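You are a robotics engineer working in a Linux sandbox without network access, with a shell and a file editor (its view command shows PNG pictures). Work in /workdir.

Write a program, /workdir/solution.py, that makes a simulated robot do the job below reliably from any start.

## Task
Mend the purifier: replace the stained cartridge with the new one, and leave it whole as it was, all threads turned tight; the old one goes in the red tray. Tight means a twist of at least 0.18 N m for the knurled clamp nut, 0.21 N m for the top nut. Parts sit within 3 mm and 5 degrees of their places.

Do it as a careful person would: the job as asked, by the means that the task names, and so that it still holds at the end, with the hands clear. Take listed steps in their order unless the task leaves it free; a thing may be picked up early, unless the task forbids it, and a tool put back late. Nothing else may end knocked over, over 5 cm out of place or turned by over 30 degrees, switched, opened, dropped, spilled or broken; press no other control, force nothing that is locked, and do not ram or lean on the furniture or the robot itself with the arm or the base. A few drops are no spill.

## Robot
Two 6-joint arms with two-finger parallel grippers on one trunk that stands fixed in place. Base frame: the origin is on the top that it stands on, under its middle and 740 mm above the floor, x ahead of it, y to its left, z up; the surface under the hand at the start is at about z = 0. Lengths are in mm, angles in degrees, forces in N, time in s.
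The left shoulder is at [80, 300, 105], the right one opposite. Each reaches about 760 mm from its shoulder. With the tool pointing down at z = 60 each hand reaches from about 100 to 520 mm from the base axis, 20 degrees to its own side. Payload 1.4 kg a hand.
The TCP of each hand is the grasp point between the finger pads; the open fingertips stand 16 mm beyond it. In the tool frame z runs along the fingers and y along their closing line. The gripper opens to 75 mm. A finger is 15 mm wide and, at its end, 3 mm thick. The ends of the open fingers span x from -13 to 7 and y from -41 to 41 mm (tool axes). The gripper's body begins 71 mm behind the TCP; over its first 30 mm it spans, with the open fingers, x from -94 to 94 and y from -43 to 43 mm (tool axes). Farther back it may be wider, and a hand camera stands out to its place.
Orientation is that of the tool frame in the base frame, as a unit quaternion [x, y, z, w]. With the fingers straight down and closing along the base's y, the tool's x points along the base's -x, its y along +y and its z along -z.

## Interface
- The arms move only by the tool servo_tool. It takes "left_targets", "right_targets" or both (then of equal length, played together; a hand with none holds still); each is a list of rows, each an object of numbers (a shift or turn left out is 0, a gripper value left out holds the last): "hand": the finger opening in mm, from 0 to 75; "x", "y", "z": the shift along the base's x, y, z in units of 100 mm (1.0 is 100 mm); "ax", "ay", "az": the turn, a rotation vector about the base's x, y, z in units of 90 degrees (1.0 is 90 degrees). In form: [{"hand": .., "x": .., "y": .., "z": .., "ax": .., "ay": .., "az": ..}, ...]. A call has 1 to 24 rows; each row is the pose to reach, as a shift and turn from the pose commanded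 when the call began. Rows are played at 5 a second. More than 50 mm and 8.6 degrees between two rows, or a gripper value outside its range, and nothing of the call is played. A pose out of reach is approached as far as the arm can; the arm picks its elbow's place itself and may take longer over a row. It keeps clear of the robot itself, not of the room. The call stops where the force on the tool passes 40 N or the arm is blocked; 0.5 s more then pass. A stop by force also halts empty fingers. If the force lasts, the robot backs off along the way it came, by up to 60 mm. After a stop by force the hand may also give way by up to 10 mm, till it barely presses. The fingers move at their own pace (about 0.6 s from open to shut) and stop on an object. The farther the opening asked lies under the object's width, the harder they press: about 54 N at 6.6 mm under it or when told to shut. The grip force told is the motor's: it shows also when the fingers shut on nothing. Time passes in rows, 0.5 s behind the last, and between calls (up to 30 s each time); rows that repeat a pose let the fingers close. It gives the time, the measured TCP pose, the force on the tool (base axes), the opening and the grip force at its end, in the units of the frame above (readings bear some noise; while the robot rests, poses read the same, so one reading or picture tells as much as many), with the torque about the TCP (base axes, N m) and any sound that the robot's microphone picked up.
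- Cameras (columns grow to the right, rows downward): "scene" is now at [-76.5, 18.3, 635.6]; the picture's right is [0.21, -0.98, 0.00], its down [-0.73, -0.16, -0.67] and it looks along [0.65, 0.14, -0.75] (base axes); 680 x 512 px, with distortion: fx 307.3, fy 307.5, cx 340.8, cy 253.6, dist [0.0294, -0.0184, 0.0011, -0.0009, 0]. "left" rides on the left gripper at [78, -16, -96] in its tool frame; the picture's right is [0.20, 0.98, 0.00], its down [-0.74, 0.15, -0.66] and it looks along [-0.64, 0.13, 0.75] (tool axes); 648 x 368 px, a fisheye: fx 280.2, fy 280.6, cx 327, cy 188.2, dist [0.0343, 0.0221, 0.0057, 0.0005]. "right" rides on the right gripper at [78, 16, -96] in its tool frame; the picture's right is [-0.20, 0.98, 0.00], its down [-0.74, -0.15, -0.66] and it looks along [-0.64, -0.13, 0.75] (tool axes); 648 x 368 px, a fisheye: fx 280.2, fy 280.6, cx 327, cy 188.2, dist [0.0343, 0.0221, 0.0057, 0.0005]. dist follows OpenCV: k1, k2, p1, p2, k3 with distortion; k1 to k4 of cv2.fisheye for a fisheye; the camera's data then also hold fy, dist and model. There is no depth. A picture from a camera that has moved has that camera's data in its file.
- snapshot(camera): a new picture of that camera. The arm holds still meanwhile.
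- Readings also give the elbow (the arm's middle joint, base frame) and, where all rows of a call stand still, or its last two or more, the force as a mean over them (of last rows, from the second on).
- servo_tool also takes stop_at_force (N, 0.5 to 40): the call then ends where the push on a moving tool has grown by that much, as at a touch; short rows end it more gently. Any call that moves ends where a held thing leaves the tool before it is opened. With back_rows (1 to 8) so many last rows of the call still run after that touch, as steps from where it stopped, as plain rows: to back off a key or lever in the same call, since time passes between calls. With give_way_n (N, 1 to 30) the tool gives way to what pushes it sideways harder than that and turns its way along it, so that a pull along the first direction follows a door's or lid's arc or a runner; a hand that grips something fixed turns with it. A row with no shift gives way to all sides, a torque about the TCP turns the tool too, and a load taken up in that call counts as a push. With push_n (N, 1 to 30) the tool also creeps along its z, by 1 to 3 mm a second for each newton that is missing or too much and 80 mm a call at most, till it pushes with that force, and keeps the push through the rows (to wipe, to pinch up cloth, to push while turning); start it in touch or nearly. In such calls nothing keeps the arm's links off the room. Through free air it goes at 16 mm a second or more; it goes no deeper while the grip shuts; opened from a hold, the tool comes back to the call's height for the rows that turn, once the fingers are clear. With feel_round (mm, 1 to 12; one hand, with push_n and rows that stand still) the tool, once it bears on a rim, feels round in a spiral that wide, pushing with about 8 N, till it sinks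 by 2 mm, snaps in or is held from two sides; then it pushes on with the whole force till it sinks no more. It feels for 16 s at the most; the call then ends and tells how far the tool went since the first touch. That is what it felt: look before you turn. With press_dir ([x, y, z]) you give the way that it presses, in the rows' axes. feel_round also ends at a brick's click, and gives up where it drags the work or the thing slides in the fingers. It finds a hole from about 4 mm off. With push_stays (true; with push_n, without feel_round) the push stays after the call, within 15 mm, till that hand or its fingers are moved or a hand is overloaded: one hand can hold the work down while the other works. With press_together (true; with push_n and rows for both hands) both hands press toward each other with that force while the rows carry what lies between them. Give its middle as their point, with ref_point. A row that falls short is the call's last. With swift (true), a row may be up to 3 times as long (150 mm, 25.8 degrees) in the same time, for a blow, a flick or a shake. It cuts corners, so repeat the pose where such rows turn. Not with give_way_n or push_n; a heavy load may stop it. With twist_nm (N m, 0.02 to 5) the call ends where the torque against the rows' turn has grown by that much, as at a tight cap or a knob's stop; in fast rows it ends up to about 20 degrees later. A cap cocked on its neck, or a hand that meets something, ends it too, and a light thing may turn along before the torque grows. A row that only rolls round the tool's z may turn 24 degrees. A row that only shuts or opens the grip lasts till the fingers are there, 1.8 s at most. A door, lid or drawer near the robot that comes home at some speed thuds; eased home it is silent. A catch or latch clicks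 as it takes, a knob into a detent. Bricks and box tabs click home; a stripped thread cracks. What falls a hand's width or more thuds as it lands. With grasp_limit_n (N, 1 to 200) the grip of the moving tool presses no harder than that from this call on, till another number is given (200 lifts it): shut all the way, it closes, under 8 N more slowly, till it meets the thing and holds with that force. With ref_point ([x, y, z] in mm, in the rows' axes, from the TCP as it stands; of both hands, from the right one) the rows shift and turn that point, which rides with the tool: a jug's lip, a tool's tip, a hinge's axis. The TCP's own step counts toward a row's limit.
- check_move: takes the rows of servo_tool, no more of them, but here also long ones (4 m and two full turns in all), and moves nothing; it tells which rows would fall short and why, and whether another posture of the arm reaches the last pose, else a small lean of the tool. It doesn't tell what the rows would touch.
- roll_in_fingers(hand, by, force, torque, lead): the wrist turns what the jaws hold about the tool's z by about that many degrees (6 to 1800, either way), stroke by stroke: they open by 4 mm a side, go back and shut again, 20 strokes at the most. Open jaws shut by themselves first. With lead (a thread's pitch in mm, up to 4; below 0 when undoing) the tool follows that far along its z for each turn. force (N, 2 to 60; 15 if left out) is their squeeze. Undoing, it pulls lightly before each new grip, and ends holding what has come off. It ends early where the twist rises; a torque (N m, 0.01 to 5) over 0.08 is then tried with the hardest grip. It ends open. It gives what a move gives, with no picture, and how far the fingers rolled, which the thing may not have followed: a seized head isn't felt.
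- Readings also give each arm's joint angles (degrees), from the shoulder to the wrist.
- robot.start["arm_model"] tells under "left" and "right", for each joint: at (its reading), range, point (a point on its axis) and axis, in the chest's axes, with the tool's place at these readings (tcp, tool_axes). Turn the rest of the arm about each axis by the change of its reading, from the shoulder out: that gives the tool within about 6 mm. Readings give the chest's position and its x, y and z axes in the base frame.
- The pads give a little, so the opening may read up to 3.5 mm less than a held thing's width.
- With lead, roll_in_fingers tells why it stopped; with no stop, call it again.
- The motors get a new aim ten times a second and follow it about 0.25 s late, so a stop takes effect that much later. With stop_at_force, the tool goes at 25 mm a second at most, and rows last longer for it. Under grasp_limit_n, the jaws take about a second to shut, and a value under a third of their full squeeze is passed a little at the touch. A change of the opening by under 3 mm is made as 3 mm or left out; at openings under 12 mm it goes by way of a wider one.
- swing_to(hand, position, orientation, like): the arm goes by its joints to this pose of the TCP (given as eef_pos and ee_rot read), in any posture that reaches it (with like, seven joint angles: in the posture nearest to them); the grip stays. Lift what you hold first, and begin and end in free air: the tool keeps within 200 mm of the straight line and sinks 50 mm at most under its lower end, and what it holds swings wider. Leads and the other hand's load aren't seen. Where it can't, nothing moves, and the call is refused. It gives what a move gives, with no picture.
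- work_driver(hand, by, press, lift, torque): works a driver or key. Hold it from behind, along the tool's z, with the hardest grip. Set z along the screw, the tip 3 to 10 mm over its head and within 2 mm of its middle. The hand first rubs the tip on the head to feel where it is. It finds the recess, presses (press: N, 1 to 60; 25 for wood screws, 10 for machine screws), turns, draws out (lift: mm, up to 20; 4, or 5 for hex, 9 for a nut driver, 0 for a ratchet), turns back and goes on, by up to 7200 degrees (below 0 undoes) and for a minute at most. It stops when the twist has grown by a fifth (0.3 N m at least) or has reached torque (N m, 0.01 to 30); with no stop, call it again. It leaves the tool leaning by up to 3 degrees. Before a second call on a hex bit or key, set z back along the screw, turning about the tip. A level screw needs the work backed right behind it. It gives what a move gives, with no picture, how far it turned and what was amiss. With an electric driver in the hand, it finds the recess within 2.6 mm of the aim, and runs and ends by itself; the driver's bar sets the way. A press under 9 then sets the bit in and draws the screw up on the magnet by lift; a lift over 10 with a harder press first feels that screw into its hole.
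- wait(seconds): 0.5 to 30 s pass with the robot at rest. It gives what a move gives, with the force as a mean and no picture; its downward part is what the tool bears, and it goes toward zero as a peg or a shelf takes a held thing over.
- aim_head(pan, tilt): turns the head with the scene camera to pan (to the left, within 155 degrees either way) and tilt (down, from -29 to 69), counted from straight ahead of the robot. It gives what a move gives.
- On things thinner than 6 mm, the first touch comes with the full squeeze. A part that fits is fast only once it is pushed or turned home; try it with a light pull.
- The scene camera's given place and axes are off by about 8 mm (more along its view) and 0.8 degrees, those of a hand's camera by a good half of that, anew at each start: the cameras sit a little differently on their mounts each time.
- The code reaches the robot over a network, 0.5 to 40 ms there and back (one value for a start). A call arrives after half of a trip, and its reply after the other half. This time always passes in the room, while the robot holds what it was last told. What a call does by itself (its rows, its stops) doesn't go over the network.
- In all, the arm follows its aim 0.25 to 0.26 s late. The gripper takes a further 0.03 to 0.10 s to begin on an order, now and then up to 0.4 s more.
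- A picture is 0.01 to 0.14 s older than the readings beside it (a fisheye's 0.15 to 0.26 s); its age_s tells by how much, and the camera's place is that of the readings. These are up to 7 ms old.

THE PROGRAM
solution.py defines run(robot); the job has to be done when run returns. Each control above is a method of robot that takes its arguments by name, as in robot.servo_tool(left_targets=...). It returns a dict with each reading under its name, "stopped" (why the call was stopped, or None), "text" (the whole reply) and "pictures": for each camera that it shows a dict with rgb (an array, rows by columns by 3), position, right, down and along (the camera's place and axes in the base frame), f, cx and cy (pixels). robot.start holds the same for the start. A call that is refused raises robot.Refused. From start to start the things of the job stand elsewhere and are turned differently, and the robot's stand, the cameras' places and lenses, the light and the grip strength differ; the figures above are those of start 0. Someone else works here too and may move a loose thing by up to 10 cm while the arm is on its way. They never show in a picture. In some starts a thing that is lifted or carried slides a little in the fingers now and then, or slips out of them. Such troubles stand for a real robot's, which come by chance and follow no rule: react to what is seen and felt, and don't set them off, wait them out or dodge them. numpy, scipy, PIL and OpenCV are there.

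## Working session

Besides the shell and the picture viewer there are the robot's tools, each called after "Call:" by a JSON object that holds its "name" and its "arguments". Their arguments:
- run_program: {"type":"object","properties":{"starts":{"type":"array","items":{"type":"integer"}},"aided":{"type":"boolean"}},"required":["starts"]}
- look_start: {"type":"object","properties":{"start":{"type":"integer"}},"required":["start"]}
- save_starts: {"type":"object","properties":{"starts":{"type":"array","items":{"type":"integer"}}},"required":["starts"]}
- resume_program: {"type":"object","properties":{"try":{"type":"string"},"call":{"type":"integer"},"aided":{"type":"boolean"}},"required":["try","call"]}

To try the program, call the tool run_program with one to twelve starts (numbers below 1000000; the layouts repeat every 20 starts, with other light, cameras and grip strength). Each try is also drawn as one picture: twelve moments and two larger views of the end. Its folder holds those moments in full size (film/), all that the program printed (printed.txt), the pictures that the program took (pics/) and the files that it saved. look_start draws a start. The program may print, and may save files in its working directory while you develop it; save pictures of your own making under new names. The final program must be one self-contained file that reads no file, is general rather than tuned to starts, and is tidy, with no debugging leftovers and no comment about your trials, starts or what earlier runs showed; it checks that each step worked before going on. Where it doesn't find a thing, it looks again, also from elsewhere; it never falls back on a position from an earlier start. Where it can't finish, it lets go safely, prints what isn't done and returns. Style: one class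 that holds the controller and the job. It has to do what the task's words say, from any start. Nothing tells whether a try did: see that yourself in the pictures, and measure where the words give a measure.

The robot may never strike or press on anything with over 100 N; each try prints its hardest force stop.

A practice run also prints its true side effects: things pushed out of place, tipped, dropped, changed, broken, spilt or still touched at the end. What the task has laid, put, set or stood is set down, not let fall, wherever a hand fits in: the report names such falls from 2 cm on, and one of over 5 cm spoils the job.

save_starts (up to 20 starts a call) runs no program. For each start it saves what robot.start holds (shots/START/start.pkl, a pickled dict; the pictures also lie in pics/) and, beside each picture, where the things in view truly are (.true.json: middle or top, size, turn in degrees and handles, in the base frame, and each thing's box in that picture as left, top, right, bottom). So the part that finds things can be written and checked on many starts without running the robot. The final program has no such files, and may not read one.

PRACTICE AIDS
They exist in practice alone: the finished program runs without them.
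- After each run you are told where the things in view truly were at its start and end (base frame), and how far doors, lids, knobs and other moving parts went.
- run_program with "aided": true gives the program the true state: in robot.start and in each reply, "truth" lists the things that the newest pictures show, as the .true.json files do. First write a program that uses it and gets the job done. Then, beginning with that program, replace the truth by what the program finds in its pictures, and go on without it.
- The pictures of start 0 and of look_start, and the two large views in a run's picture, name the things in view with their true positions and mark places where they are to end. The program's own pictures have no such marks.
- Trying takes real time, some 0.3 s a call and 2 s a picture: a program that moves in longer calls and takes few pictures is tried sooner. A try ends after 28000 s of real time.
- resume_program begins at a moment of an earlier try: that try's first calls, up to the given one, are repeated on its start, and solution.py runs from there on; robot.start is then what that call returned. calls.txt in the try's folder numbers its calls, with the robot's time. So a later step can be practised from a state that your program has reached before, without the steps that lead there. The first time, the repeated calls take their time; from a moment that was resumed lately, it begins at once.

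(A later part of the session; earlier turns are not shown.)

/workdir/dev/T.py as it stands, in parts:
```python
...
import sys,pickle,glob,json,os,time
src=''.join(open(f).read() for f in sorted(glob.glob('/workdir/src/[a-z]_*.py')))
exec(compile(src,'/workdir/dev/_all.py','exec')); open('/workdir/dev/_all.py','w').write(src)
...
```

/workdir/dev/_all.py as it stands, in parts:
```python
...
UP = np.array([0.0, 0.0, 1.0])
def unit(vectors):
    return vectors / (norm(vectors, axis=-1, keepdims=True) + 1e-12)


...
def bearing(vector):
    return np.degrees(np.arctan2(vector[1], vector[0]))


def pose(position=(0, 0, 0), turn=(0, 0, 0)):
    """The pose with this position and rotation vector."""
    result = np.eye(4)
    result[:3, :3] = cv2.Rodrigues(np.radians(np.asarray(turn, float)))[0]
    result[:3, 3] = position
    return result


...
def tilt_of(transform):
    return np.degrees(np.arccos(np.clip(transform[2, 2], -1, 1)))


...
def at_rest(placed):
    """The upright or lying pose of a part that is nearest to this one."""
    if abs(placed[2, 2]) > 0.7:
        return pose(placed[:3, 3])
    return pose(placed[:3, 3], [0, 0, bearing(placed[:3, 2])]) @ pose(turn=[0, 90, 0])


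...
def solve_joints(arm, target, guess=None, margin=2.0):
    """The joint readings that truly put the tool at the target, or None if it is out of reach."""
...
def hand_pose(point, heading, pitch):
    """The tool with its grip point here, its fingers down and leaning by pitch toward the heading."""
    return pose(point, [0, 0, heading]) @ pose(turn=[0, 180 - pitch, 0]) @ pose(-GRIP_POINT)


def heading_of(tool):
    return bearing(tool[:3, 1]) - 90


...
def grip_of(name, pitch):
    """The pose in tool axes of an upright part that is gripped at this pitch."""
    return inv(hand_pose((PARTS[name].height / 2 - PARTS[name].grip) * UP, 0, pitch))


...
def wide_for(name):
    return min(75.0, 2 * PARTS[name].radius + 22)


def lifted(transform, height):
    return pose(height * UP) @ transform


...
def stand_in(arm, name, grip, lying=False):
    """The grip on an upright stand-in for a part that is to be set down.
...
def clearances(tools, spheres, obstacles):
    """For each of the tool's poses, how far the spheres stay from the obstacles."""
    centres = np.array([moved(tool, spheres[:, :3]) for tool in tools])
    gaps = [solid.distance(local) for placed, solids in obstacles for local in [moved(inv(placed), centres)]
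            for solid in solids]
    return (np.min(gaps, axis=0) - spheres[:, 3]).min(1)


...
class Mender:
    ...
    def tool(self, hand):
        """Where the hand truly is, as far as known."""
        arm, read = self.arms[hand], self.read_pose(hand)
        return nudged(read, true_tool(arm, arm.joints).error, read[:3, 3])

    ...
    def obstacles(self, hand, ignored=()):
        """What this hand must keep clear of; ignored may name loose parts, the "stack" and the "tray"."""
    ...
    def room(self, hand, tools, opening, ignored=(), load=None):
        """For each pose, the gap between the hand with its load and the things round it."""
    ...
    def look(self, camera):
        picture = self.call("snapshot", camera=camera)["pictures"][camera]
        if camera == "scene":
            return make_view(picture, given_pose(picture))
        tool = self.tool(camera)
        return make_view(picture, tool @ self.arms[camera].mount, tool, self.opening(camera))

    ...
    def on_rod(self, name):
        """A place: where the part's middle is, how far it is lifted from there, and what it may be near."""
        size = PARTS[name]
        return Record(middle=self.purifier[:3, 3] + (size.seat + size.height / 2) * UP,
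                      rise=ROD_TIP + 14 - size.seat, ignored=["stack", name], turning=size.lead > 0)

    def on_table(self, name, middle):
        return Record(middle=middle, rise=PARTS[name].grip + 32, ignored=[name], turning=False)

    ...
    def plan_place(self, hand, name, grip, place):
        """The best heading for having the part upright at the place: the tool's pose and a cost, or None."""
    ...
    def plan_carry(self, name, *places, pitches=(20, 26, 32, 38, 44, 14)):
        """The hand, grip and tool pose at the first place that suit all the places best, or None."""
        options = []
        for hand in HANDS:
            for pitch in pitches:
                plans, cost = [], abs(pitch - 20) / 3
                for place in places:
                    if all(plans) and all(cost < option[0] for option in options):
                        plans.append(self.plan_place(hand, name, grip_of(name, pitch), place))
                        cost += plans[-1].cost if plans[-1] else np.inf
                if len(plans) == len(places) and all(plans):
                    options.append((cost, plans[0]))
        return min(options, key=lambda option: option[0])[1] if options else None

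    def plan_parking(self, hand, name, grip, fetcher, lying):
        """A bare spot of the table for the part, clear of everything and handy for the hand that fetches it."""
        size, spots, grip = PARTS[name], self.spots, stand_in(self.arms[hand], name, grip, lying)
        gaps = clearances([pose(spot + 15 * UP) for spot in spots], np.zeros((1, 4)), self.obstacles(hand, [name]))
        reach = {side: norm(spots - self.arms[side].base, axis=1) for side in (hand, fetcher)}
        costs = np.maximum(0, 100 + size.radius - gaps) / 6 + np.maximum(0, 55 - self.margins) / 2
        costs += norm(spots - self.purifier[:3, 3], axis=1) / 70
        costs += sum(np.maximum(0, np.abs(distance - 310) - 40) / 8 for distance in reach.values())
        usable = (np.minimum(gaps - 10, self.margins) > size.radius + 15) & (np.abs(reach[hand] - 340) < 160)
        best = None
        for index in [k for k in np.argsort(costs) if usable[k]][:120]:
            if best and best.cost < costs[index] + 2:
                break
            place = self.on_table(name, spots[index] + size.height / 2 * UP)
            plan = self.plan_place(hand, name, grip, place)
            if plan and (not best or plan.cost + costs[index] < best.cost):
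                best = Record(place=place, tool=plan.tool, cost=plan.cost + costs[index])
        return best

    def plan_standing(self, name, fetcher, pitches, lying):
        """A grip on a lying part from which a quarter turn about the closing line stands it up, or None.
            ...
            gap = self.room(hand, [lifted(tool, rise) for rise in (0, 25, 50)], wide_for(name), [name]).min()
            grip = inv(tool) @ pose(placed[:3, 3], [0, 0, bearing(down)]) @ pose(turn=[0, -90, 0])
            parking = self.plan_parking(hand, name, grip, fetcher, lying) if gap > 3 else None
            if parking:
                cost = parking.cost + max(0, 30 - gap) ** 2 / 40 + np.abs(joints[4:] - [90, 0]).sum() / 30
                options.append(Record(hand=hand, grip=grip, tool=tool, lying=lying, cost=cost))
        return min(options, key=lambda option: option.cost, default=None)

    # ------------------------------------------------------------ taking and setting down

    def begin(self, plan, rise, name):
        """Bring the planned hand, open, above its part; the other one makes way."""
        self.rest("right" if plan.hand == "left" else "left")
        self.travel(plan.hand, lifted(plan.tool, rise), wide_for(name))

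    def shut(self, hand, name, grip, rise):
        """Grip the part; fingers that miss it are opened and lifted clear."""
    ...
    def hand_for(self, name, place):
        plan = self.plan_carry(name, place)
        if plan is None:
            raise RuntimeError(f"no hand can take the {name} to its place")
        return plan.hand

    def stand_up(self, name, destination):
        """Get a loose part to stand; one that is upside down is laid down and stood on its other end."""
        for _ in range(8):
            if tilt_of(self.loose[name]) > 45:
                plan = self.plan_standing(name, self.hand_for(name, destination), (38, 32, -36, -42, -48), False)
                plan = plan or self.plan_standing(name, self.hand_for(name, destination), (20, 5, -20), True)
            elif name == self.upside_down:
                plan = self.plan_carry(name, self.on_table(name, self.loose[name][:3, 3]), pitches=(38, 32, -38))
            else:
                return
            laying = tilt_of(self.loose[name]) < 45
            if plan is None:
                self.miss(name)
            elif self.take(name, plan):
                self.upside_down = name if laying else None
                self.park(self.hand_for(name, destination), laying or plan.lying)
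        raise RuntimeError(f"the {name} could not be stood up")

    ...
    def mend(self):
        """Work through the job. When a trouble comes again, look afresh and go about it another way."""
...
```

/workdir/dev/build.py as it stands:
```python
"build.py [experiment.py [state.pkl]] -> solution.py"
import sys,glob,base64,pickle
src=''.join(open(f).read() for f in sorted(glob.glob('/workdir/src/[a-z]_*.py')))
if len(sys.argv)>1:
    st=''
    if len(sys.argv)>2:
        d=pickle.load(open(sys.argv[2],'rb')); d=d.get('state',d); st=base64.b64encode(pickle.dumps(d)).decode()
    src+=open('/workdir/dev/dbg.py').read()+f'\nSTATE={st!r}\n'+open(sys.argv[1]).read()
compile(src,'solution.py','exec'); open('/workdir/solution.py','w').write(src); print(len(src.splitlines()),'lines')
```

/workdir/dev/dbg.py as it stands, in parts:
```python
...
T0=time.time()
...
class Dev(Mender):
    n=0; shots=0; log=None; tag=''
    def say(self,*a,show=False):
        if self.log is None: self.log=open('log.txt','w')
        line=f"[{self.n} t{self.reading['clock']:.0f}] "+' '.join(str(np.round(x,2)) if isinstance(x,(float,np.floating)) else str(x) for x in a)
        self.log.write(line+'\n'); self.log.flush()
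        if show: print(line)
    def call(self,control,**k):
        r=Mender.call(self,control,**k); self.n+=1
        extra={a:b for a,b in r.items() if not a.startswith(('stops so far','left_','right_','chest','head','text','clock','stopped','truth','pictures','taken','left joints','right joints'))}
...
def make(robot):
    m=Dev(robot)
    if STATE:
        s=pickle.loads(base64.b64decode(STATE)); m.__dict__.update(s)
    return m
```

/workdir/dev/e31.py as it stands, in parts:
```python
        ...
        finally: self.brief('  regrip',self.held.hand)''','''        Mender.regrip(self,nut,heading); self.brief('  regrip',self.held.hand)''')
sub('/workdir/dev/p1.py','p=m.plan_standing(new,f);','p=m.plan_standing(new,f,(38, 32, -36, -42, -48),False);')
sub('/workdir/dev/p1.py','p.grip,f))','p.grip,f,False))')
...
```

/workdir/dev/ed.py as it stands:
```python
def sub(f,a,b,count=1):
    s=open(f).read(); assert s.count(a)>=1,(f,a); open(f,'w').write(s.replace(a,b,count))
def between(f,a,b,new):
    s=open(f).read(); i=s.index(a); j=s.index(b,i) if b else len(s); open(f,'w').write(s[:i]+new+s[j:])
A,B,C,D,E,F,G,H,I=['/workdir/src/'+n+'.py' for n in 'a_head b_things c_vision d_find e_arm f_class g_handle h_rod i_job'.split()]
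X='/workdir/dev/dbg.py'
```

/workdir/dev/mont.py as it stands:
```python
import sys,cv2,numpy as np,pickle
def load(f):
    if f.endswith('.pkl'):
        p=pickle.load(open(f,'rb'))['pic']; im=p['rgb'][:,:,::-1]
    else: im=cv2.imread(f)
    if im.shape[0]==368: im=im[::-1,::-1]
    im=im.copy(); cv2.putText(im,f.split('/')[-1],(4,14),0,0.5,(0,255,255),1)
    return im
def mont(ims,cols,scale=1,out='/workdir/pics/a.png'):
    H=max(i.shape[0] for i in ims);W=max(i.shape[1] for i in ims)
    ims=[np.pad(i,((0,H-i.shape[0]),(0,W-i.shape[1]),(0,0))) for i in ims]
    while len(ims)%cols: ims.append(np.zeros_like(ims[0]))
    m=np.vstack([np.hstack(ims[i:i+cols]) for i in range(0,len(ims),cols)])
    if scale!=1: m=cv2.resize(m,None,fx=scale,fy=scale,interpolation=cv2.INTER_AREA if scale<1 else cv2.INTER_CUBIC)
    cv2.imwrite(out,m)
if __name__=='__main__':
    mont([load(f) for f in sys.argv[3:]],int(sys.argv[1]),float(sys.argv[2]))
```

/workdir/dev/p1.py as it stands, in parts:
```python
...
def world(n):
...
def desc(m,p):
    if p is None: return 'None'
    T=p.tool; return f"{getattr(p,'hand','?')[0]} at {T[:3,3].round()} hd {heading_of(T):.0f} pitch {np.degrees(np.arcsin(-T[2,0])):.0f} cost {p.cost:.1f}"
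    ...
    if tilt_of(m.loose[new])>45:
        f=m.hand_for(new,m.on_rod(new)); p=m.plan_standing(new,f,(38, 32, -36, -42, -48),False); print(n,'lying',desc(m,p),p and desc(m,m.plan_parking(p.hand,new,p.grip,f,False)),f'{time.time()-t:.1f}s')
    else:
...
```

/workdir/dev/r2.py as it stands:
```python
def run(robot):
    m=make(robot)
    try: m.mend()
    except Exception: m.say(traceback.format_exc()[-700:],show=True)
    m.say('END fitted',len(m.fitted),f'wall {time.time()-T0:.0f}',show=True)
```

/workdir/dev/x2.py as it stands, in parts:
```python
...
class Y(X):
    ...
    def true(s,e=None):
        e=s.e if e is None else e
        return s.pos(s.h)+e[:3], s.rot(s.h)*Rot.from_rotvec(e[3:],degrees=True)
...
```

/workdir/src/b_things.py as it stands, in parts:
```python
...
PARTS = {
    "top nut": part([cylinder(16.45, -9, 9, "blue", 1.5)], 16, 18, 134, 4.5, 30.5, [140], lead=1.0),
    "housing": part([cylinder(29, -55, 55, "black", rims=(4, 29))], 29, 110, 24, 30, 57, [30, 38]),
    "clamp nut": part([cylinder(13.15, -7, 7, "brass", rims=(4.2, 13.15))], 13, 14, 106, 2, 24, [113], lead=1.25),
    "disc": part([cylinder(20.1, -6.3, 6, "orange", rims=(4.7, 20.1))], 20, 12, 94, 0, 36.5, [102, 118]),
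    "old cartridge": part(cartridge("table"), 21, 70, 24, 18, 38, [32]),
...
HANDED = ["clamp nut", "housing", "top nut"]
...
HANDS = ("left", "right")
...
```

```bash
cd /workdir/dev; cat T.py | head -20; mkdir -p /tmp/old; sed 's#/workdir/src/#/workdir/src_ctx7a/#' T.py > /tmp/old/T.py; sed 's/,(38, 32, -36, -42, -48),False//; s/p.grip,f,False/p.grip,f/' p1.py > /tmp/old/p1.py; cd /tmp/old; python p1.py 1 3 8 12 13 14 17
```

```text
"offline helpers on top of the sources"
import sys,pickle,glob,json,os,time
src=''.join(open(f).read() for f in sorted(glob.glob('/workdir/src/[a-z]_*.py')))
exec(compile(src,'/workdir/dev/_all.py','exec')); open('/workdir/dev/_all.py','w').write(src)
np.set_printoptions(precision=2, suppress=True, linewidth=170)
from mont import mont
def readpose(l,h):
    T=pose(l[h+'_eef_pos']); T[:3,:3]=Rotation.from_quat(l[h+'_ee_rot']).as_matrix(); return T
def overlay(view,items,S=2,box=None,flip=None):
    im=cv2.resize(np.clip(view.image[:,:,::-1],0,255).astype('uint8'),None,fx=S,fy=S,interpolation=cv2.INTER_CUBIC)
    for edges,T in items:
        for e in edges:
            q,n,w=match_edge(view,e,T,2); uv=pixels(view,moved(T,e.points)); ok=(w>.2)&(np.abs(np.sum((uv-q)*n,1))<1)
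            for p,o in zip(uv,ok): cv2.circle(im,tuple(np.int32((p+.5)*S)),1,(0,255,0) if o else (255,0,255),-1)
    if box: im=im[box[1]*S:box[3]*S,box[0]*S:box[2]*S]
    return im[::-1,::-1].copy() if (view.lens.fisheye if flip is None else flip) else im
PAL=dict(table=(40,70,110),wood=(120,200,200),white=(255,255,255),black=(0,0,0),blue=(255,0,0),slate=(255,255,0),orange=(0,140,255),brass=(0,255,0),red=(0,0,255))
def classes(view):
    im=sum(view.colours[k][...,None]*np.array(PAL.get(k,(255,0,255))) for k in view.colours).astype('uint8')
    return im[::-1,::-1].copy() if view.lens.fisheye else imTraceback (most recent call last):
  File "/tmp/old/p1.py", line 2, in <module>
    from T import *
  File "/tmp/old/T.py", line 6, in <module>
    from mont import mont
ModuleNotFoundError: No module named 'mont'
```

```bash
cd /tmp/old; cp /workdir/dev/mont.py .; python p1.py 1 3 8 12 13 14 17
```

```text
1 lying l at [272. 308.  27.] hd -259 pitch -42 cost 21.2 ? at [155.  47.  58.] hd -54 pitch 48 cost 12.6 1.3s
3 lying l at [380. 273.  26.] hd 3 pitch 38 cost 18.2 ? at [317. 426.  59.] hd -245 pitch -52 cost 14.1 4.6s
8 lying l at [334. 415.  26.] hd -253 pitch 38 cost 22.2 ? at [166.  42.  59.] hd 21 pitch -52 cost 13.9 4.6s
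12 lying l at [308. 265.  26.] hd -81 pitch 38 cost 27.7 ? at [341. 166.  59.] hd 78 pitch -52 cost 19.8 5.4s
13 lying l at [345. 186.  26.] hd 2 pitch 38 cost 28.2 ? at [164.  45.  59.] hd 51 pitch -52 cost 23.1 1.7s
14 lying l at [332. 202.  26.] hd 4 pitch 38 cost 18.8 ? at [166.  42.  59.] hd 21 pitch -52 cost 13.6 2.0s
17 lying l at [408. 373.  26.] hd 52 pitch 38 cost 20.5 ? at [166.   2.  59.] hd 18 pitch -52 cost 14.5 4.9s
```

```bash
cd /workdir/dev; python - <<'EOF'
from ed import *
sub(G,'(38, 32, -36, -42, -48)','(38, 44, -40, -46)')
sub('/workdir/dev/p1.py','(38, 32, -36, -42, -48)','(38, 44, -40, -46)')
EOF
python p1.py 1 3 8 12 13 14 17
cat > p2.py <<'EOF'
"turn-over planning for handed parts, in the mind"
from p1 import *
for n in [int(a) for a in sys.argv[1:]]:
  for name in HANDED:
    m=world(n); t=time.time(); m.stack=['new cartridge','disc']; del m.loose['new cartridge']; dest=m.on_rod(name); f=m.hand_for(name,dest)
    p=m.plan_parking(f,name,grip_of(name,20),f,False); m.loose[name]=pose(p.place.middle); m.upside_down=name
    a=m.plan_carry(name,m.on_table(name,p.place.middle),pitches=(38,32,-38)); out=[desc(m,a)]
    if a:
        del m.loose[name]; b=m.plan_parking(a.hand,name,a.grip,f,True); out.append(desc(m,b))
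        if b:
            m.loose[name]=at_rest(b.tool@a.grip); out.append(round(tilt_of(b.tool@a.grip)))
            c=m.plan_standing(name,f,(38,44,-40,-46),False); out.append(desc(m,c))
            if c: d=m.plan_parking(c.hand,name,c.grip,f,False); out+=[desc(m,d),round(tilt_of(d.tool@c.grip))]
    print(n,name,*out,f'{time.time()-t:.0f}s',sep=' | ')
EOF
python p2.py 0 1 4 9 12 17
```

```text
1 lying l at [272. 306.  27.] hd -259 pitch -40 cost 15.6 ? at [155.  47.  55.] hd -54 pitch 50 cost 12.6 0.7s
3 lying l at [382. 273.  26.] hd 3 pitch 38 cost 17.0 ? at [317. 426.  57.] hd -245 pitch -52 cost 13.9 1.9s
8 lying l at [334. 416.  26.] hd -253 pitch 38 cost 19.7 ? at [166.  42.  57.] hd 21 pitch -52 cost 13.7 2.3s
12 lying l at [308. 263.  26.] hd -81 pitch 38 cost 27.8 ? at [341. 166.  57.] hd 78 pitch -52 cost 20.1 4.7s
13 lying l at [347. 186.  26.] hd 2 pitch 38 cost 28.8 ? at [164.  45.  57.] hd 51 pitch -52 cost 23.7 1.2s
14 lying l at [334. 202.  26.] hd 4 pitch 38 cost 18.1 ? at [166.  42.  57.] hd 21 pitch -52 cost 13.7 1.2s
17 lying l at [409. 374.  26.] hd 52 pitch 38 cost 18.0 ? at [166.   2.  57.] hd 18 pitch -52 cost 14.7 2.7s
0 | clamp nut | l at [158.   5.  17.] hd -72 pitch 32 cost 0.0 | ? at [173. -25.  22.] hd -144 pitch -42 cost 26.8 | 74 | None | 4s
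0 | housing | l at [158.   5.  85.] hd -72 pitch 32 cost 0.0 | ? at [412. 328.  43.] hd -255 pitch -52 cost 33.5 | 84 | None | 2s
0 | top nut | l at [158.   5.  19.] hd -72 pitch 32 cost 0.0 | ? at [194.  -5.  25.] hd -140 pitch -42 cost 19.9 | 74 | None | 2s
1 | clamp nut | r at [ 380. -205.   17.] hd -268 pitch 32 cost 7.8 | ? at [ 384. -207.   22.] hd -58 pitch -42 cost 23.7 | 74 | r at [ 374. -191.   21.] hd -58 pitch 38 cost 37.1 | ? at [ 382. -204.   21.] hd -58 pitch -40 cost 15.7 | 12 | 9s
1 | housing | r at [ 395. -201.   85.] hd 16 pitch 32 cost 1.0 | ? at [ 401. -229.   43.] hd -89 pitch -52 cost 21.7 | 84 | l at [ 399. -169.   41.] hd -89 pitch 44 cost 24.6 | ? at [165.  44.  86.] hd 36 pitch -46 cost 22.7 | 0 | 4s
1 | top nut | r at [ 380. -185.   19.] hd -264 pitch 32 cost 8.0 | ? at [ 365. -186.   25.] hd -53 pitch -42 cost 16.3 | 74 | None | 2s
4 | clamp nut | r at [178. -45.  17.] hd 65 pitch 32 cost 0.1 | ? at [173.  25.  22.] hd -216 pitch -42 cost 24.2 | 74 | r at [189.  14.  21.] hd -216 pitch 38 cost 23.3 | ? at [198. -76.  21.] hd -242 pitch -40 cost 15.1 | 12 | 9s
4 | housing | r at [177. -64.  85.] hd 48 pitch 32 cost 1.5 | ? at [183. -78.  43.] hd -38 pitch -52 cost 22.7 | 84 | None | 5s
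4 | top nut | r at [177. -64.  19.] hd 48 pitch 32 cost 1.8 | ? at [197. -93.  25.] hd -245 pitch -42 cost 16.1 | 74 | r at [ 203. -107.   26.] hd -65 pitch -40 cost 16.5 | ? at [177. -46.  20.] hd 65 pitch 42 cost 8.4 | 8 | 4s
9 | clamp nut | r at [ 375. -201.   17.] hd 17 pitch 32 cost 1.2 | ? at [ 384. -227.   22.] hd -61 pitch -42 cost 25.1 | 74 | r at [ 376. -213.   23.] hd -241 pitch -40 cost 20.9 | ? at [ 373. -202.   18.] hd 17 pitch 42 cost 14.7 | 8 | 15s
9 | housing | l at [296.  64.  85.] hd -45 pitch 32 cost 0.4 | ? at [270. 412.  43.] hd -70 pitch -52 cost 27.3 | 84 | None | 3s
9 | top nut | r at [ 395. -220.   19.] hd -2 pitch 32 cost 2.3 | ? at [ 384. -227.   25.] hd -61 pitch -42 cost 16.4 | 74 | r at [ 376. -213.   26.] hd -241 pitch -40 cost 14.6 | ? at [ 314. -163.   20.] hd 28 pitch 42 cost 10.7 | 8 | 14s
12 | clamp nut | l at [336. 162.  17.] hd -27 pitch 32 cost 0.0 | ? at [359. 152.  22.] hd -100 pitch -42 cost 30.3 | 74 | l at [362. 170.  21.] hd -100 pitch 38 cost 27.7 | ? at [341. 164.  21.] hd 78 pitch -40 cost 23.5 | 12 | 11s
12 | housing | l at [336. 162.  85.] hd -27 pitch 32 cost 0.0 | ? at [348. 168.  43.] hd 75 pitch -52 cost 28.4 | 84 | None | 2s
12 | top nut | l at [336. 162.  19.] hd -27 pitch 32 cost 0.0 | ? at [342. 168.  25.] hd 78 pitch -42 cost 23.1 | 74 | None | 2s
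17 | clamp nut | l at [198.  24.  17.] hd -63 pitch 32 cost 0.0 | ? at [194.  14.  22.] hd -138 pitch -42 cost 23.6 | 74 | None | 4s
17 | housing | l at [178.  25.  85.] hd -67 pitch 32 cost 0.0 | ? at [185.  -4.  43.] hd 32 pitch -52 cost 24.0 | 84 | None | 3s
17 | top nut | l at [178.  45.  19.] hd -65 pitch 32 cost 0.1 | ? at [194.  -5.  25.] hd -140 pitch -42 cost 14.9 | 74 | l at [206.   5.  26.] hd 40 pitch -40 cost 23.3 | ? at [177.  46.  20.] hd -65 pitch 42 cost 8.2 | 8 | 2s
```

```bash
cd /workdir/dev; cat > p3.py <<'EOF'
from p1 import *
m=world(0); a=m.arms['left']; print(a.limits.tolist())
for r in (230,280,330,380):
  print('r',r)
  for pitch in (38,20,-20,-40):
    s=''
    for off in range(-180,180,15):
        t=hand_pose(a.base+[r,0,15],off,pitch); q=solve_joints(a,t,margin=4)
        s+='.' if q is None else ('#' if solve_joints(a,lifted(t,70),q) is not None else '+')
    print(f'{pitch:4d}',s[:12]+'|'+s[12:])
EOF
python p3.py
```

```text
[[-148.0, 173.0], [-88.0, 118.0], [2.0, 175.0], [-88.0, 88.0], [2.0, 178.0], [-118.0, 118.0]]
r 230
  38 ......######|#######.....
  20 .....#######|########....
 -20 ...#########|##########..
 -40 ...#####++..|...++#####..
r 280
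  38 ......######|#######.....
  20 .....#######|########....
 -20 ....######++|+++######...
 -40 ...#####+...|....+#####..
r 330
  38 ......######|#######.....
  20 .....#######|########....
 -20 ....#####+++|++++#####...
 -40 ....###+....|.....+###...
r 380
  38 ......######|#######.....
  20 .....#######|########....
 -20 ....####+...|....+####...
 -40 ....###+....|.....+###...
```

```bash
cd /workdir/dev; cat > e32.py <<'EOF'
from ed import *
between(G,'    def plan_parking','    # ------------------------------------------------------------ taking','''    def grip_cost(self, hand, name, tool):
        """What speaks against gripping a lying part with the tool here; infinite if it can't be done."""
        joints = solve_joints(self.arms[hand], tool, margin=4)
        if joints is None or solve_joints(self.arms[hand], lifted(tool, 70), joints) is None:
            return np.inf
        gap = self.room(hand, [lifted(tool, rise) for rise in (0, 25, 50)], wide_for(name), [name]).min()
        return max(0, 30 - gap) ** 2 / 40 + np.abs(joints[4:] - [90, 0]).sum() / 30 if gap > 3 else np.inf

    def plan_parking(self, hand, name, grip, fetcher, lying):
        """A bare spot of the table for the part, clear of everything and handy for the hand that fetches it."""
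        size, spots, grip = PARTS[name], self.spots, stand_in(self.arms[hand], name, grip, lying)
        gaps = clearances([pose(spot + 15 * UP) for spot in spots], np.zeros((1, 4)), self.obstacles(hand, [name]))
        reach = {side: norm(spots - self.arms[side].base, axis=1) for side in (hand, fetcher)}
        costs = np.maximum(0, 100 + size.radius - gaps) / 6 + np.maximum(0, 55 - self.margins) / 2
        costs += norm(spots - self.purifier[:3, 3], axis=1) / 70
        costs += sum(np.maximum(0, np.abs(distance - 310) - 40) / 8 for distance in reach.values())
        usable = (np.minimum(gaps - 10, self.margins) > size.radius + 15) & (np.abs(reach[hand] - 340) < 160)
        best, least = None, np.inf
        for index in [k for k in np.argsort(costs) if usable[k]][:120]:
            if least < costs[index] + 2:
                break
            place = self.on_table(name, spots[index] + size.height / 2 * UP)
            plan = self.plan_place(hand, name, grip, place)
            if plan and lying:
                later = hand_pose(spots[index] + (size.radius + 2) * UP, heading_of(plan.tool), 38)
                plan.cost += self.grip_cost(hand, name, later)
            if plan and plan.cost + costs[index] < least:
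                least = plan.cost + costs[index]
                best = Record(place=place, tool=plan.tool, cost=least)
        return best

    def plan_standing(self, name, fetcher, pitches, lying):
        """A grip on a lying part from which a quarter turn about the closing line stands it up, or None.

        With lying, the part is only to be moved to where there is room for that."""
        size, middle, options = PARTS[name], self.loose[name][:3, 3], []
        for hand, end, pitch in product(HANDS, (1,) if name == self.upside_down else (1, -1), pitches):
            down = end * self.loose[name][:3, 2]
            tool = hand_pose(middle - down * (size.height / 2 - size.grip) + 2 * UP, bearing(down * pitch), pitch)
            grip = inv(tool) @ pose(middle, [0, 0, bearing(down)]) @ pose(turn=[0, -90, 0])
            cost = self.grip_cost(hand, name, tool)
            if cost < np.inf and (parking := self.plan_parking(hand, name, grip, fetcher, lying)):
                options.append(Record(hand=hand, grip=grip, tool=tool, lying=lying, cost=cost + parking.cost))
        return min(options, key=lambda option: option.cost, default=None)

''')
sub(G,'pitches=(38, 32, -38))','pitches=(38, 32))')
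sub('/workdir/dev/p2.py','(38,32,-38)','(38,32)')
EOF
python e32.py; python p2.py 0 1 4 9 12 17
```

```text
0 | clamp nut | l at [158.   5.  17.] hd -72 pitch 32 cost 0.0 | ? at [365. 434.  22.] hd -50 pitch -42 cost 39.0 | 74 | l at [355. 446.  23.] hd -230 pitch -40 cost 19.5 | ? at [158.   7.  18.] hd -72 pitch 42 cost 13.3 | 8 | 8s
0 | housing | l at [158.   5.  85.] hd -72 pitch 32 cost 0.0 | None | 3s
0 | top nut | l at [158.   5.  19.] hd -72 pitch 32 cost 0.0 | ? at [359. 448.  25.] hd -260 pitch -42 cost 30.6 | 74 | l at [361. 432.  26.] hd -80 pitch -40 cost 24.5 | ? at [158.   7.  20.] hd -72 pitch 42 cost 8.8 | 8 | 10s
1 | clamp nut | r at [ 380. -205.   17.] hd -268 pitch 32 cost 7.8 | ? at [ 402. -228.   22.] hd -77 pitch -42 cost 30.9 | 74 | r at [ 398. -210.   21.] hd -77 pitch 38 cost 20.4 | ? at [ 382. -204.   21.] hd -58 pitch -40 cost 15.7 | 12 | 13s
1 | housing | r at [ 395. -201.   85.] hd 16 pitch 32 cost 1.0 | None | 4s
1 | top nut | r at [ 380. -185.   19.] hd -264 pitch 32 cost 8.0 | ? at [ 402. -228.   25.] hd -77 pitch -42 cost 22.0 | 74 | r at [ 398. -212.   26.] hd -257 pitch -40 cost 18.1 | ? at [ 413. -257.   20.] hd -24 pitch 42 cost 14.9 | 8 | 15s
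4 | clamp nut | r at [178. -45.  17.] hd 65 pitch 32 cost 0.1 | ? at [194. -54.  22.] hd -225 pitch -42 cost 29.2 | 74 | r at [207. -67.  21.] hd -225 pitch 38 cost 19.4 | ? at [198. -76.  21.] hd -242 pitch -40 cost 15.1 | 12 | 12s
4 | housing | r at [177. -64.  85.] hd 48 pitch 32 cost 1.5 | None | 5s
4 | top nut | r at [177. -64.  19.] hd 48 pitch 32 cost 1.8 | ? at [195. -74.  25.] hd -227 pitch -42 cost 21.0 | 74 | r at [205. -86.  26.] hd -47 pitch -40 cost 12.6 | ? at [177. -46.  20.] hd 65 pitch 42 cost 8.4 | 8 | 10s
9 | clamp nut | r at [ 375. -201.   17.] hd 17 pitch 32 cost 1.2 | ? at [ 384. -227.   22.] hd -61 pitch -42 cost 29.3 | 74 | r at [ 376. -213.   23.] hd -241 pitch -40 cost 20.9 | ? at [ 373. -202.   18.] hd 17 pitch 42 cost 14.7 | 8 | 16s
9 | housing | l at [296.  64.  85.] hd -45 pitch 32 cost 0.4 | None | 4s
9 | top nut | r at [ 395. -220.   19.] hd -2 pitch 32 cost 2.3 | ? at [ 384. -227.   25.] hd -61 pitch -42 cost 20.6 | 74 | r at [ 376. -213.   26.] hd -241 pitch -40 cost 14.6 | ? at [ 314. -163.   20.] hd 28 pitch 42 cost 10.7 | 8 | 15s
12 | clamp nut | l at [336. 162.  17.] hd -27 pitch 32 cost 0.0 | ? at [359. 152.  22.] hd -100 pitch -42 cost 34.5 | 74 | l at [362. 170.  21.] hd -100 pitch 38 cost 27.7 | ? at [341. 164.  21.] hd 78 pitch -40 cost 23.5 | 12 | 12s
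12 | housing | l at [336. 162.  85.] hd -27 pitch 32 cost 0.0 | None | 2s
12 | top nut | l at [336. 162.  19.] hd -27 pitch 32 cost 0.0 | ? at [359. 428.  25.] hd -263 pitch -42 cost 29.8 | 74 | l at [361. 412.  26.] hd -83 pitch -40 cost 19.6 | ? at [334. 163.  20.] hd -27 pitch 42 cost 13.6 | 8 | 10s
17 | clamp nut | l at [198.  24.  17.] hd -63 pitch 32 cost 0.0 | ? at [176.  73.  22.] hd -121 pitch -42 cost 28.8 | 74 | l at [185.  89.  21.] hd -121 pitch 38 cost 19.0 | ? at [164.  39.  21.] hd -9 pitch -40 cost 15.3 | 12 | 10s
17 | housing | l at [178.  25.  85.] hd -67 pitch 32 cost 0.0 | None | 4s
17 | top nut | l at [178.  45.  19.] hd -65 pitch 32 cost 0.1 | ? at [197.  93.  25.] hd -115 pitch -42 cost 24.3 | 74 | l at [204. 109.  24.] hd -115 pitch 38 cost 25.6 | ? at [205.   1.  23.] hd 10 pitch -42 cost 21.8 | 10 | 13s
```

```bash
cd /workdir/dev; python - <<'EOF'
from ed import *
sub(G,'abs(pitch - 20) / 3','abs(pitch - pitches[0]) / 3')
sub(G,'pitches=(38, 32))','pitches=(48, 38, 32))')
sub('/workdir/dev/p2.py','(38,32)','(48,38,32)')
EOF
python p2.py 0 1 4 9 12 17 | cut -c1-260
```

```text
0 | clamp nut | l at [158.   5.  17.] hd -72 pitch 38 cost 0.0 | ? at [379. 448.  22.] hd -261 pitch -40 cost 30.1 | 78 | l at [382. 430.  21.] hd -261 pitch 38 cost 24.4 | ? at [197.  -3.  21.] hd -140 pitch -40 cost 20.2 | 12 | 9s
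0 | housing | l at [158.   6.  84.] hd -72 pitch 48 cost 0.0 | ? at [369. 466.  35.] hd -246 pitch -42 cost 30.4 | 90 | l at [391. 414.  37.] hd -66 pitch -40 cost 11.2 | ? at [157.   8.  83.] hd -72 pitch 50 cost 5.7 | 0 | 3s
0 | top nut | l at [158.   5.  18.] hd -72 pitch 38 cost 0.0 | ? at [359. 448.  24.] hd -260 pitch -42 cost 32.8 | 80 | l at [361. 432.  26.] hd -80 pitch -40 cost 25.1 | ? at [158.   7.  20.] hd -72 pitch 42 cost 8.8 | 8 | 11s
1 | clamp nut | r at [ 382. -205.   17.] hd -253 pitch 38 cost 9.2 | ? at [ 404. -227.   22.] hd -62 pitch -40 cost 20.0 | 78 | r at [ 395. -211.   21.] hd -62 pitch 38 cost 20.1 | ? at [ 382. -204.   21.] hd -58 pitch -40 cost 15.7 | 12 | 11s
1 | housing | r at [ 394. -202.   84.] hd 16 pitch 48 cost 1.7 | ? at [ 408. -227.   35.] hd -74 pitch -42 cost 18.2 | 90 | r at [ 392. -173.   37.] hd -254 pitch -40 cost 15.3 | ? at [ 392. -202.   83.] hd 16 pitch 50 cost 5.7 | 0 | 2s
1 | top nut | r at [ 381. -185.   18.] hd -264 pitch 38 cost 8.0 | ? at [ 402. -228.   24.] hd -77 pitch -42 cost 24.2 | 80 | r at [ 398. -212.   26.] hd -257 pitch -40 cost 18.2 | ? at [ 413. -257.   20.] hd -24 pitch 42 cost 14.9 | 8 | 16s
4 | clamp nut | r at [178. -45.  17.] hd 65 pitch 38 cost 1.0 | ? at [215. -54.  22.] hd -229 pitch -40 cost 23.1 | 78 | r at [227. -68.  21.] hd -229 pitch 38 cost 19.4 | ? at [198. -76.  21.] hd -242 pitch -40 cost 15.1 | 12 | 10s
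4 | housing | l at [178. -54.  84.] hd -72 pitch 48 cost 2.0 | ? at [217.  43.  35.] hd -143 pitch -42 cost 31.0 | 90 | l at [263.  77.  37.] hd 37 pitch -40 cost 19.6 | ? at [177.  28.  83.] hd -67 pitch 50 cost 5.6 | 0 | 3s
4 | top nut | l at [178. -55.  18.] hd -72 pitch 38 cost 2.0 | ? at [194.  -5.  24.] hd -140 pitch -42 cost 25.1 | 80 | l at [206.   5.  26.] hd 40 pitch -40 cost 16.6 | ? at [177.  27.  20.] hd -67 pitch 42 cost 8.7 | 8 | 7s
9 | clamp nut | r at [ 375. -200.   17.] hd 2 pitch 38 cost 1.7 | ? at [ 384. -227.   22.] hd -61 pitch -40 cost 20.5 | 78 | r at [ 375. -211.   21.] hd -61 pitch 38 cost 21.2 | ? at [ 382. -224.   21.] hd -61 pitch -40 cost 17.0 | 12 | 13s
9 | housing | l at [296.  64.  84.] hd -45 pitch 48 cost 0.4 | ? at [244. 463.  35.] hd -235 pitch -42 cost 24.0 | 90 | l at [276. 417.  37.] hd -55 pitch -40 cost 12.7 | ? at [294.  66.  83.] hd -45 pitch 50 cost 9.3 | 0 | 2s
9 | top nut | r at [ 395. -220.   18.] hd -2 pitch 38 cost 2.3 | ? at [ 384. -227.   24.] hd -61 pitch -42 cost 22.8 | 80 | r at [ 376. -213.   26.] hd -241 pitch -40 cost 14.6 | ? at [ 314. -163.   20.] hd 28 pitch 42 cost 10.7 | 8 | 16s
12 | clamp nut | l at [335. 162.  17.] hd -27 pitch 38 cost 0.8 | ? at [379. 172.  22.] hd -96 pitch -40 cost 29.0 | 78 | l at [381. 190.  21.] hd -96 pitch 38 cost 27.7 | ? at [341. 164.  21.] hd 78 pitch -40 cost 23.5 | 12 | 10s
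12 | housing | l at [334. 163.  84.] hd -27 pitch 48 cost 0.0 | ? at [327. 466.  35.] hd -243 pitch -42 cost 30.8 | 90 | l at [354. 413.  36.] hd -243 pitch 38 cost 31.0 | ? at [341. 166.  85.] hd 78 pitch -52 cost 21.0 | 0 | 3s
12 | top nut | l at [335. 162.  18.] hd -27 pitch 38 cost 0.6 | ? at [359. 428.  24.] hd -263 pitch -42 cost 32.0 | 80 | l at [361. 412.  26.] hd -83 pitch -40 cost 19.8 | ? at [334. 163.  20.] hd -27 pitch 42 cost 13.6 | 8 | 10s
17 | clamp nut | l at [198.  25.  17.] hd -63 pitch 38 cost 0.0 | ? at [196.  73.  22.] hd -118 pitch -40 cost 21.9 | 78 | l at [205.  89.  21.] hd -118 pitch 38 cost 19.3 | ? at [164.  39.  21.] hd -9 pitch -40 cost 15.3 | 12 | 6s
17 | housing | l at [178.  26.  84.] hd -67 pitch 48 cost 0.0 | ? at [226. -29.  35.] hd 22 pitch -42 cost 25.4 | 90 | r at [172. -52.  36.] hd 22 pitch 38 cost 21.0 | ? at [185.  -4.  85.] hd -37 pitch -52 cost 13.7 | 0 | 3s
17 | top nut | l at [178.  45.  18.] hd -65 pitch 38 cost 1.0 | ? at [176.  93.  24.] hd -119 pitch -42 cost 25.7 | 80 | l at [184. 107.  26.] hd 61 pitch -40 cost 21.6 | ? at [177.  46.  20.] hd -65 pitch 42 cost 8.2 | 8 | 9s
```

```bash
cd /workdir/dev; python - <<'EOF'
from ed import *
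sub(X,'''        return v
''','''        for t in self.reading.get('truth') or []:
            if t['name'] in self.watch: self.say('     TRUTH',t['name'],t.get('centre'),'tilt',t.get('tilt'),'yaw',t.get('yaw'))
        return v
''')
sub(X,"n=0; shots=0;","n=0; watch=(); shots=0;")
EOF
python -c "
import json;print(json.load(open('/workdir/shots/1/pics/000_scene.true.json'))['things'][:9])" | cut -c1-1500
cat > r4.py <<'EOF'
def run(robot):
    m=make(robot); m.tumbled=['clamp nut']; m.watch=('clamp nut','knurled clamp nut')
    m.look('left'); print([ (t['name'],t.get('centre'),t.get('tilt')) for t in m.reading['truth']])
    try: m.mend()
    except Exception: m.say(traceback.format_exc()[-700:],show=True)
    m.say('END fitted',len(m.fitted),f'wall {time.time()-T0:.0f}',show=True)
EOF
python build.py r2.py && python smoke.py | tail -3; python build.py r4.py ../runs/022_start58/state371.pkl
```

```text
[{'name': 'purifier foot', 'centre': [242.0, -68.0, 72.0], 'size': [160.0, 110.0, 144.0], 'yaw': -122.0, 'tilt': 0, 'foot_top_z': [0.0, 144.0], 'box': [330, 245, 423, 312]}, {'name': 'new cartridge', 'centre': [276.0, 286.0, 19.0], 'size': [42.0, 42.0, 70.0], 'yaw': -169.0, 'tilt': 90, 'foot_top_z': [-8.0, 47.0], 'box': [191, 253, 230, 277]}, {'name': 'purifier housing', 'centre': [248.0, -58.0, 79.0], 'size': [58.0, 58.0, 110.0], 'yaw': -122.0, 'tilt': 0, 'foot_top_z': [24.0, 134.0], 'box': [355, 233, 389, 285]}, {'name': 'top nut', 'centre': [248.0, -58.0, 143.0], 'size': [32.0, 32.0, 18.0], 'yaw': -122.0, 'tilt': 0, 'foot_top_z': [134.0, 152.0], 'box': [364, 233, 383, 253]}, {'name': 'scrap', 'top': [245.0, -307.0, 4.0], 'size': [124.0, 104.0], 'yaw': -64.0}, {'name': 'purifier leaflet', 'centre': [542.0, 209.0, 133.0], 'size': [420.0, 193.0, 265.0], 'yaw': -87.0, 'tilt':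 0, 'foot_top_z': [0.0, 265.0], 'box': [147, 68, 344, 214]}, {'name': 'red tray', 'centre': [245.0, -307.0, 15.0], 'size': [130.0, 110.0, 30.0], 'yaw': -64.0, 'tilt': 0, 'foot_top_z': [0.0, 30.0], 'box': [446, 246, 524, 312]}, {'name': 'spare board', 'centre': [260.0, 190.0, 10.0], 'size': [90.0, 90.0, 20.0], 'yaw': -90.0, 'tilt': 0, 'foot_top_z': [0.0, 20.0], 'box': [232, 256, 278, 294]}]
1814 lines
Setback: the left camera doesn't make out the purifier.
Not done: the new cartridge is not fitted; the disc is not fitted; the clamp nut is not fitted; the housing is not fitted; the top nut is not fitted; the old cartridge is not in the red tray.
[99 t0] END fitted 0 wall 15
1815 lines
```

Call:
{"name": "resume_program", "arguments": {"try": "022_start58", "call": 371, "aided": true}}

```text
start 58: the program ran to its end; ended at 971 s after 224 calls; force stops 1, the hardest at 40 N; side effects: none; picture: runs/024_start58/film.png
truly, at the start (base frame, mm): purifier foot middle [275.0, 26.0, 72.0], turned -126.0 degrees; new cartridge middle [310.0, 190.0, 43.0], turned -90.0 degrees; purifier housing middle [282.0, 36.0, 79.0], turned -126.0 degrees; top nut middle [282.0, 36.0, 143.0], turned -126.0 degrees; scrap top [301.0, -314.0, 4.0], turned -99.0 degrees; red tray middle [301.0, -314.0, 15.0], turned -99.0 degrees; spare board middle [310.0, 190.0, 10.0], turned -90.0 degrees; purifier leaflet middle [588.0, 41.0, 133.0], turned -96.0 degrees
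truly, at the end (base frame, mm): purifier foot middle [272.0, 27.0, 72.0], turned -128.0 degrees; purifier housing middle [280.0, 36.0, 79.0], turned -112.0 degrees; top nut middle [280.0, 36.0, 143.0], turned -61.0 degrees; stained cartridge middle [300.0, -313.0, 39.0], turned 152.0 degrees; scrap top [301.0, -314.0, 4.0], turned -99.0 degrees; red tray middle [301.0, -314.0, 15.0], turned -99.0 degrees; spare board middle [307.0, 191.0, 10.0], turned -90.0 degrees; purifier leaflet middle [588.0, 41.0, 133.0], turned -96.0 degrees
[('purifier foot', [275.0, 26.0, 72.0], 0), ('new cartridge', [281.0, 36.0, 59.0], 0), ('purifier housing', [416.0, 150.0, 55.0], 0), ('knurled clamp nut', [238.0, 473.0, 7.0], 180), ('top nut', [378.0, 350.0, 9.0], 0), ('scrap', None, None), ('red tray', [301.0, -314.0, 15.0], 0), ('spare board', [307.0, 191.0, 10.0], 0)]
[401 t610] SETBACK RuntimeError("the thread doesn't take the clamp nut") ['step:1683', 'put_on:1621']
Setback: the thread doesn't take the clamp nut.
[425 t646] SETBACK RuntimeError('the clamp nut slipped out of the fingers') ['step:1683', 'put_on:1616', 'bring_over_rod:1549', 'pick_up:1419', 'stand_up:1413', 'park:1379', 'travel:1796', 'travel:923', 'play:1777', 'play:805', 'check_hold:814']
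Setback: the clamp nut slipped out of the fingers.
The purifier is mended.
[595 t971] END fitted 5 wall 2399
```

```bash
cd /workdir/runs; grep -v "sight\|turn \|regrip\|hover\|down \|RUB" 024_start58/log.txt | cut -c1-175 | sed -n 14,90p
```

```text
[385 t593]   grip clamp nut S1.00 [ 0.   0.  -0.1] [-0.2  0.2  0.1] s1.00 n58 w 24.2
[387 t595]      TRUTH knurled clamp nut [280.0, 39.0, 164.0] tilt 179 yaw -106.0
[387 t595]   grip clamp nut S0.98 [-0.2  0.   0.1] [-0.2  0.1  0.1] s0.98 n57 w 24.2
[393 t601]      TRUTH knurled clamp nut [279.0, 38.0, 151.0] tilt 178 yaw -107.0
[393 t601]   grip clamp nut S1.00 [ 0.1 -0.  -0.1] [ 0.1 -0.  -0. ] s1.00 n59 w 24.2
[401 t610]      TRUTH knurled clamp nut [281.0, 36.0, 113.0] tilt 178 yaw -107.0
[401 t610]   grip clamp nut S0.83 [-0.7 -0.1  0.4] [-0.1  0.2  0. ] s0.83 n50 w 24.2
[401 t610]   GATE clamp nut 113.25 calls 12 [  1.2  -0.1 105.4]
[401 t610] SETBACK RuntimeError("the thread doesn't take the clamp nut") ['step:1683', 'put_on:1621']
[401 t610] checkpoint stack ['disc'] held clamp nut fitted 2 wall 1479
[406 t622]   travel left [218.2 495.5  51.8] hd 66 pitch 20 miss [ 0.2 -0.8  0.1] w 23.6
[407 t622]      TRUTH knurled clamp nut [217.0, 488.0, 41.0] tilt 179 yaw 2.0
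[407 t622]   grip clamp nut S0.82 [ 1.3  0.1 -0.9] [ 0.   0.2 -0. ] s0.82 n47 w 23.6
[410 t626]   press -0.1 [-62.5 455.5  -0.1] hd 66.1 F [-0.8, -1.3, 7.2] T [-0.01, 0.17, 0.04] w 23.6
[412 t628] checkpoint stack ['disc'] held None fitted 2 wall 1525
[413 t629]   travel left [219.5 495.8  50.5] hd 82 pitch 38 miss [-1.1  1.7  2. ] w 47.4
[414 t629]      TRUTH knurled clamp nut [218.0, 488.0, 7.0] tilt 180 yaw 1.0
[414 t629]   spot clamp nut True [220.7 500.7   7.7] [0. 0. 1.] ['0.49/0.70', '0.32/0.29', '0.23/0.24', '0.22/0.18', '0.08/0.22']
[418 t633]      TRUTH knurled clamp nut [218.0, 488.0, 7.0] tilt 180 yaw 1.0
[418 t633]   spot clamp nut False   ['0.27/0.33', '0.19/0.30', '0.12/0.28']
[421 t636]   before shut clamp nut [-61.9 454.1  13.7] hd 81.5 F [-1.7, -8.1, 11.9] T [-0.06, 0.33, 0.16] w 47.4
[422 t638]   shut [-61.2 460.1   1.9] hd 82.1 F [-0.9, -1.9, 6.7] T [-0.08, 0.15, 0.01] w 24.5
[424 t639]      TRUTH knurled clamp nut [215.0, 489.0, 32.0] tilt 179 yaw 3.0
[424 t639]   grip clamp nut S1.00 [ 1.   0.6 -0.4] [-0.1 -1.   0.1] s1.00 n64 w 24.2
[425 t646]   ! servo_tool stopped in row 6 (left hand): the held thing left the tool; the commanded pose is now the measured one {}
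[425 t646] SETBACK RuntimeError('the clamp nut slipped out of the fingers') ['step:1683', 'put_on:1616', 'bring_over_rod:1549', 'pick_up:1419', 'stand_up:1413', 'park:1379', '
[425 t646] checkpoint stack ['disc'] held None fitted 2 wall 1564
[427 t646]      TRUTH knurled clamp nut [222.0, 500.0, 7.0] tilt 0 yaw -113.0
[427 t646]   spot clamp nut False   []
[428 t650]   travel left [268.2 336.7 196.3] hd 10 pitch 16 miss [-0.8 -0.6 -1. ] w 74.7
[429 t650]      TRUTH knurled clamp nut [222.0, 500.0, 7.0] tilt 0 yaw -113.0
[429 t650]   spot clamp nut True [227.2 513.6   9. ] [0. 0. 1.] ['0.79/1.00', '0.75/0.59', '0.65/0.48']
[429 t650] checkpoint stack ['disc'] held None fitted 2 wall 1572
[430 t652]   travel left [224.9 510.6  54.1] hd 52 pitch 20 miss [0.7 0.6 2.7] w 47.7
[431 t652]      TRUTH knurled clamp nut [222.0, 500.0, 7.0] tilt 0 yaw -113.0
[431 t652]   spot clamp nut True [223.7 511.    7.7] [0. 0. 1.] ['1.00/0.94']
[435 t656]      TRUTH knurled clamp nut [222.0, 500.0, 7.0] tilt 0 yaw -113.0
[435 t656]   spot clamp nut True [224.3 510.4   8.3] [0. 0. 1.] ['1.00/0.97']
[437 t658]   before shut clamp nut [-58.1 465.   12.9] hd 52.0 F [-1.8, -1.5, -0.7] T [0.02, -0.02, -0.07] w 47.7
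[438 t659]   shut [-58.1 464.8   1. ] hd 52.2 F [0.3, 0.0, 1.0] T [0.03, 0.0, -0.04] w 23.9
[440 t661]      TRUTH knurled clamp nut [220.0, 496.0, 37.0] tilt 2 yaw -111.0
[440 t661]   grip clamp nut S1.00 [ 1.1  0.3 -0.6] [-0.   0.5  0. ] s1.00 n59 w 23.9
[443 t670]   travel left [279.3  49.3 176.6] hd -49 pitch 21 miss [ 0.5 -0.5 -0.6] w 23.6
[444 t670]      TRUTH knurled clamp nut [280.0, 37.0, 165.0] tilt 1 yaw 148.0
[444 t670]   grip clamp nut S0.95 [ 0.3  0.1 -0.3] [-0.   0.2  0. ] s0.95 n58 w 23.6
[445 t670]      TRUTH knurled clamp nut [280.0, 37.0, 165.0] tilt 1 yaw 148.0
[445 t670]   grip clamp nut S0.97 [-0.1 -0.   0.1] [ 0.1  0.2 -0. ] s0.97 n59 w 23.6
[450 t675]      TRUTH knurled clamp nut [279.0, 37.0, 151.0] tilt 2 yaw 149.0
[450 t675]   grip clamp nut S1.00 [-0.2 -0.   0.1] [ 0.  -0.1 -0. ] s1.00 n59 w 23.6
[457 t684]      TRUTH knurled clamp nut [282.0, 36.0, 120.0] tilt 0 yaw 152.0
[457 t684]   grip clamp nut S0.81 [ 0.5 -0.1  0.2] [ 0.3  0.8 -0.1] s0.81 n48 w 23.2
[457 t684]   GATE clamp nut 113.25 calls 10 [  2.4   0.4 112.2]
[488 t783]   ! servo_tool stopped in row 18 (left hand): the torque grew by the amount asked; the commanded pose is now the measured one {}
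[490 t790]   ! servo_tool stopped in row 8 (left hand): the torque grew by the amount asked; the commanded pose is now the measured one {}
[493 t792]      TRUTH knurled clamp nut [282.0, 36.0, 113.0] tilt 0 yaw 117.0
[493 t792]   on rod clamp nut True -0.29 s0.79 n63
[493 t792] checkpoint stack ['clamp nut'] held None fitted 3 wall 1972
[495 t797]   travel left [416.7 161.1 148.9] hd -22 pitch 20 miss [-0.9  0.3  0.9] w 74.7
[496 t797]      TRUTH knurled clamp nut [282.0, 36.0, 113.0] tilt 0 yaw 117.0
[496 t797]   spot housing True [418.5 159.8  52.8] [0. 0. 1.] ['0.83/0.73', '0.83/0.73', '0.51/0.29']
[500 t801]      TRUTH knurled clamp nut [282.0, 36.0, 113.0] tilt 0 yaw 117.0
[500 t801]   spot housing True [416.1 159.6  54.2] [0. 0. 1.] ['1.00/0.83']
[503 t804]   before shut housing [132.9 113.5  79.8] hd -21.5 F [1.5, -1.0, 0.3] T [0.01, 0.03, -0.01] w 74.7
[504 t806]   shut [132.6 113.6  -0.2] hd -20.9 F [-0.9, 0.6, 1.6] T [-0.01, -0.06, 0.01] w 57.4
[506 t808]      TRUTH knurled clamp nut [282.0, 36.0, 113.0] tilt 0 yaw 117.0
[506 t808]   grip housing S0.87 [ 1.7  0.3 -1.7] [0.  0.9 0.2] s0.87 n176 w 57.4
[507 t812]   travel left [279.3  50.2 245.6] hd -49 pitch 21 miss [ 0.8 -0.3  0.7] w 57.4
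[508 t812]      TRUTH knurled clamp nut [282.0, 36.0, 113.0] tilt 0 yaw 117.0
[508 t812]   grip housing S0.84 [-0.4  0.1  0.1] [ 0.2 -0.1  0.1] s0.84 n171 w 57.4
[510 t814]      TRUTH knurled clamp nut [282.0, 36.0, 113.0] tilt 0 yaw 117.0
[510 t814]   grip housing S0.86 [-0.  0. -0.] [ 0.1 -0.   0.1] s0.86 n175 w 57.4
[534 t836]      TRUTH knurled clamp nut [282.0, 36.0, 113.0] tilt 0 yaw 117.0
[534 t836]   grip housing S0.63 [-2.6  0.1  0.9] [-0.5  0.7  0.4] s0.22 n36 w 57.0
[534 t836]   GATE housing 24.0 calls 22 [-7.2 -0.3 24.3]
[537 t840]      TRUTH knurled clamp nut [282.0, 36.0, 113.0] tilt 0 yaw 117.0
[537 t840]   on rod housing True -1.18 s0.48 n111
[537 t840] checkpoint stack ['housing'] held None fitted 4 wall 2073
```

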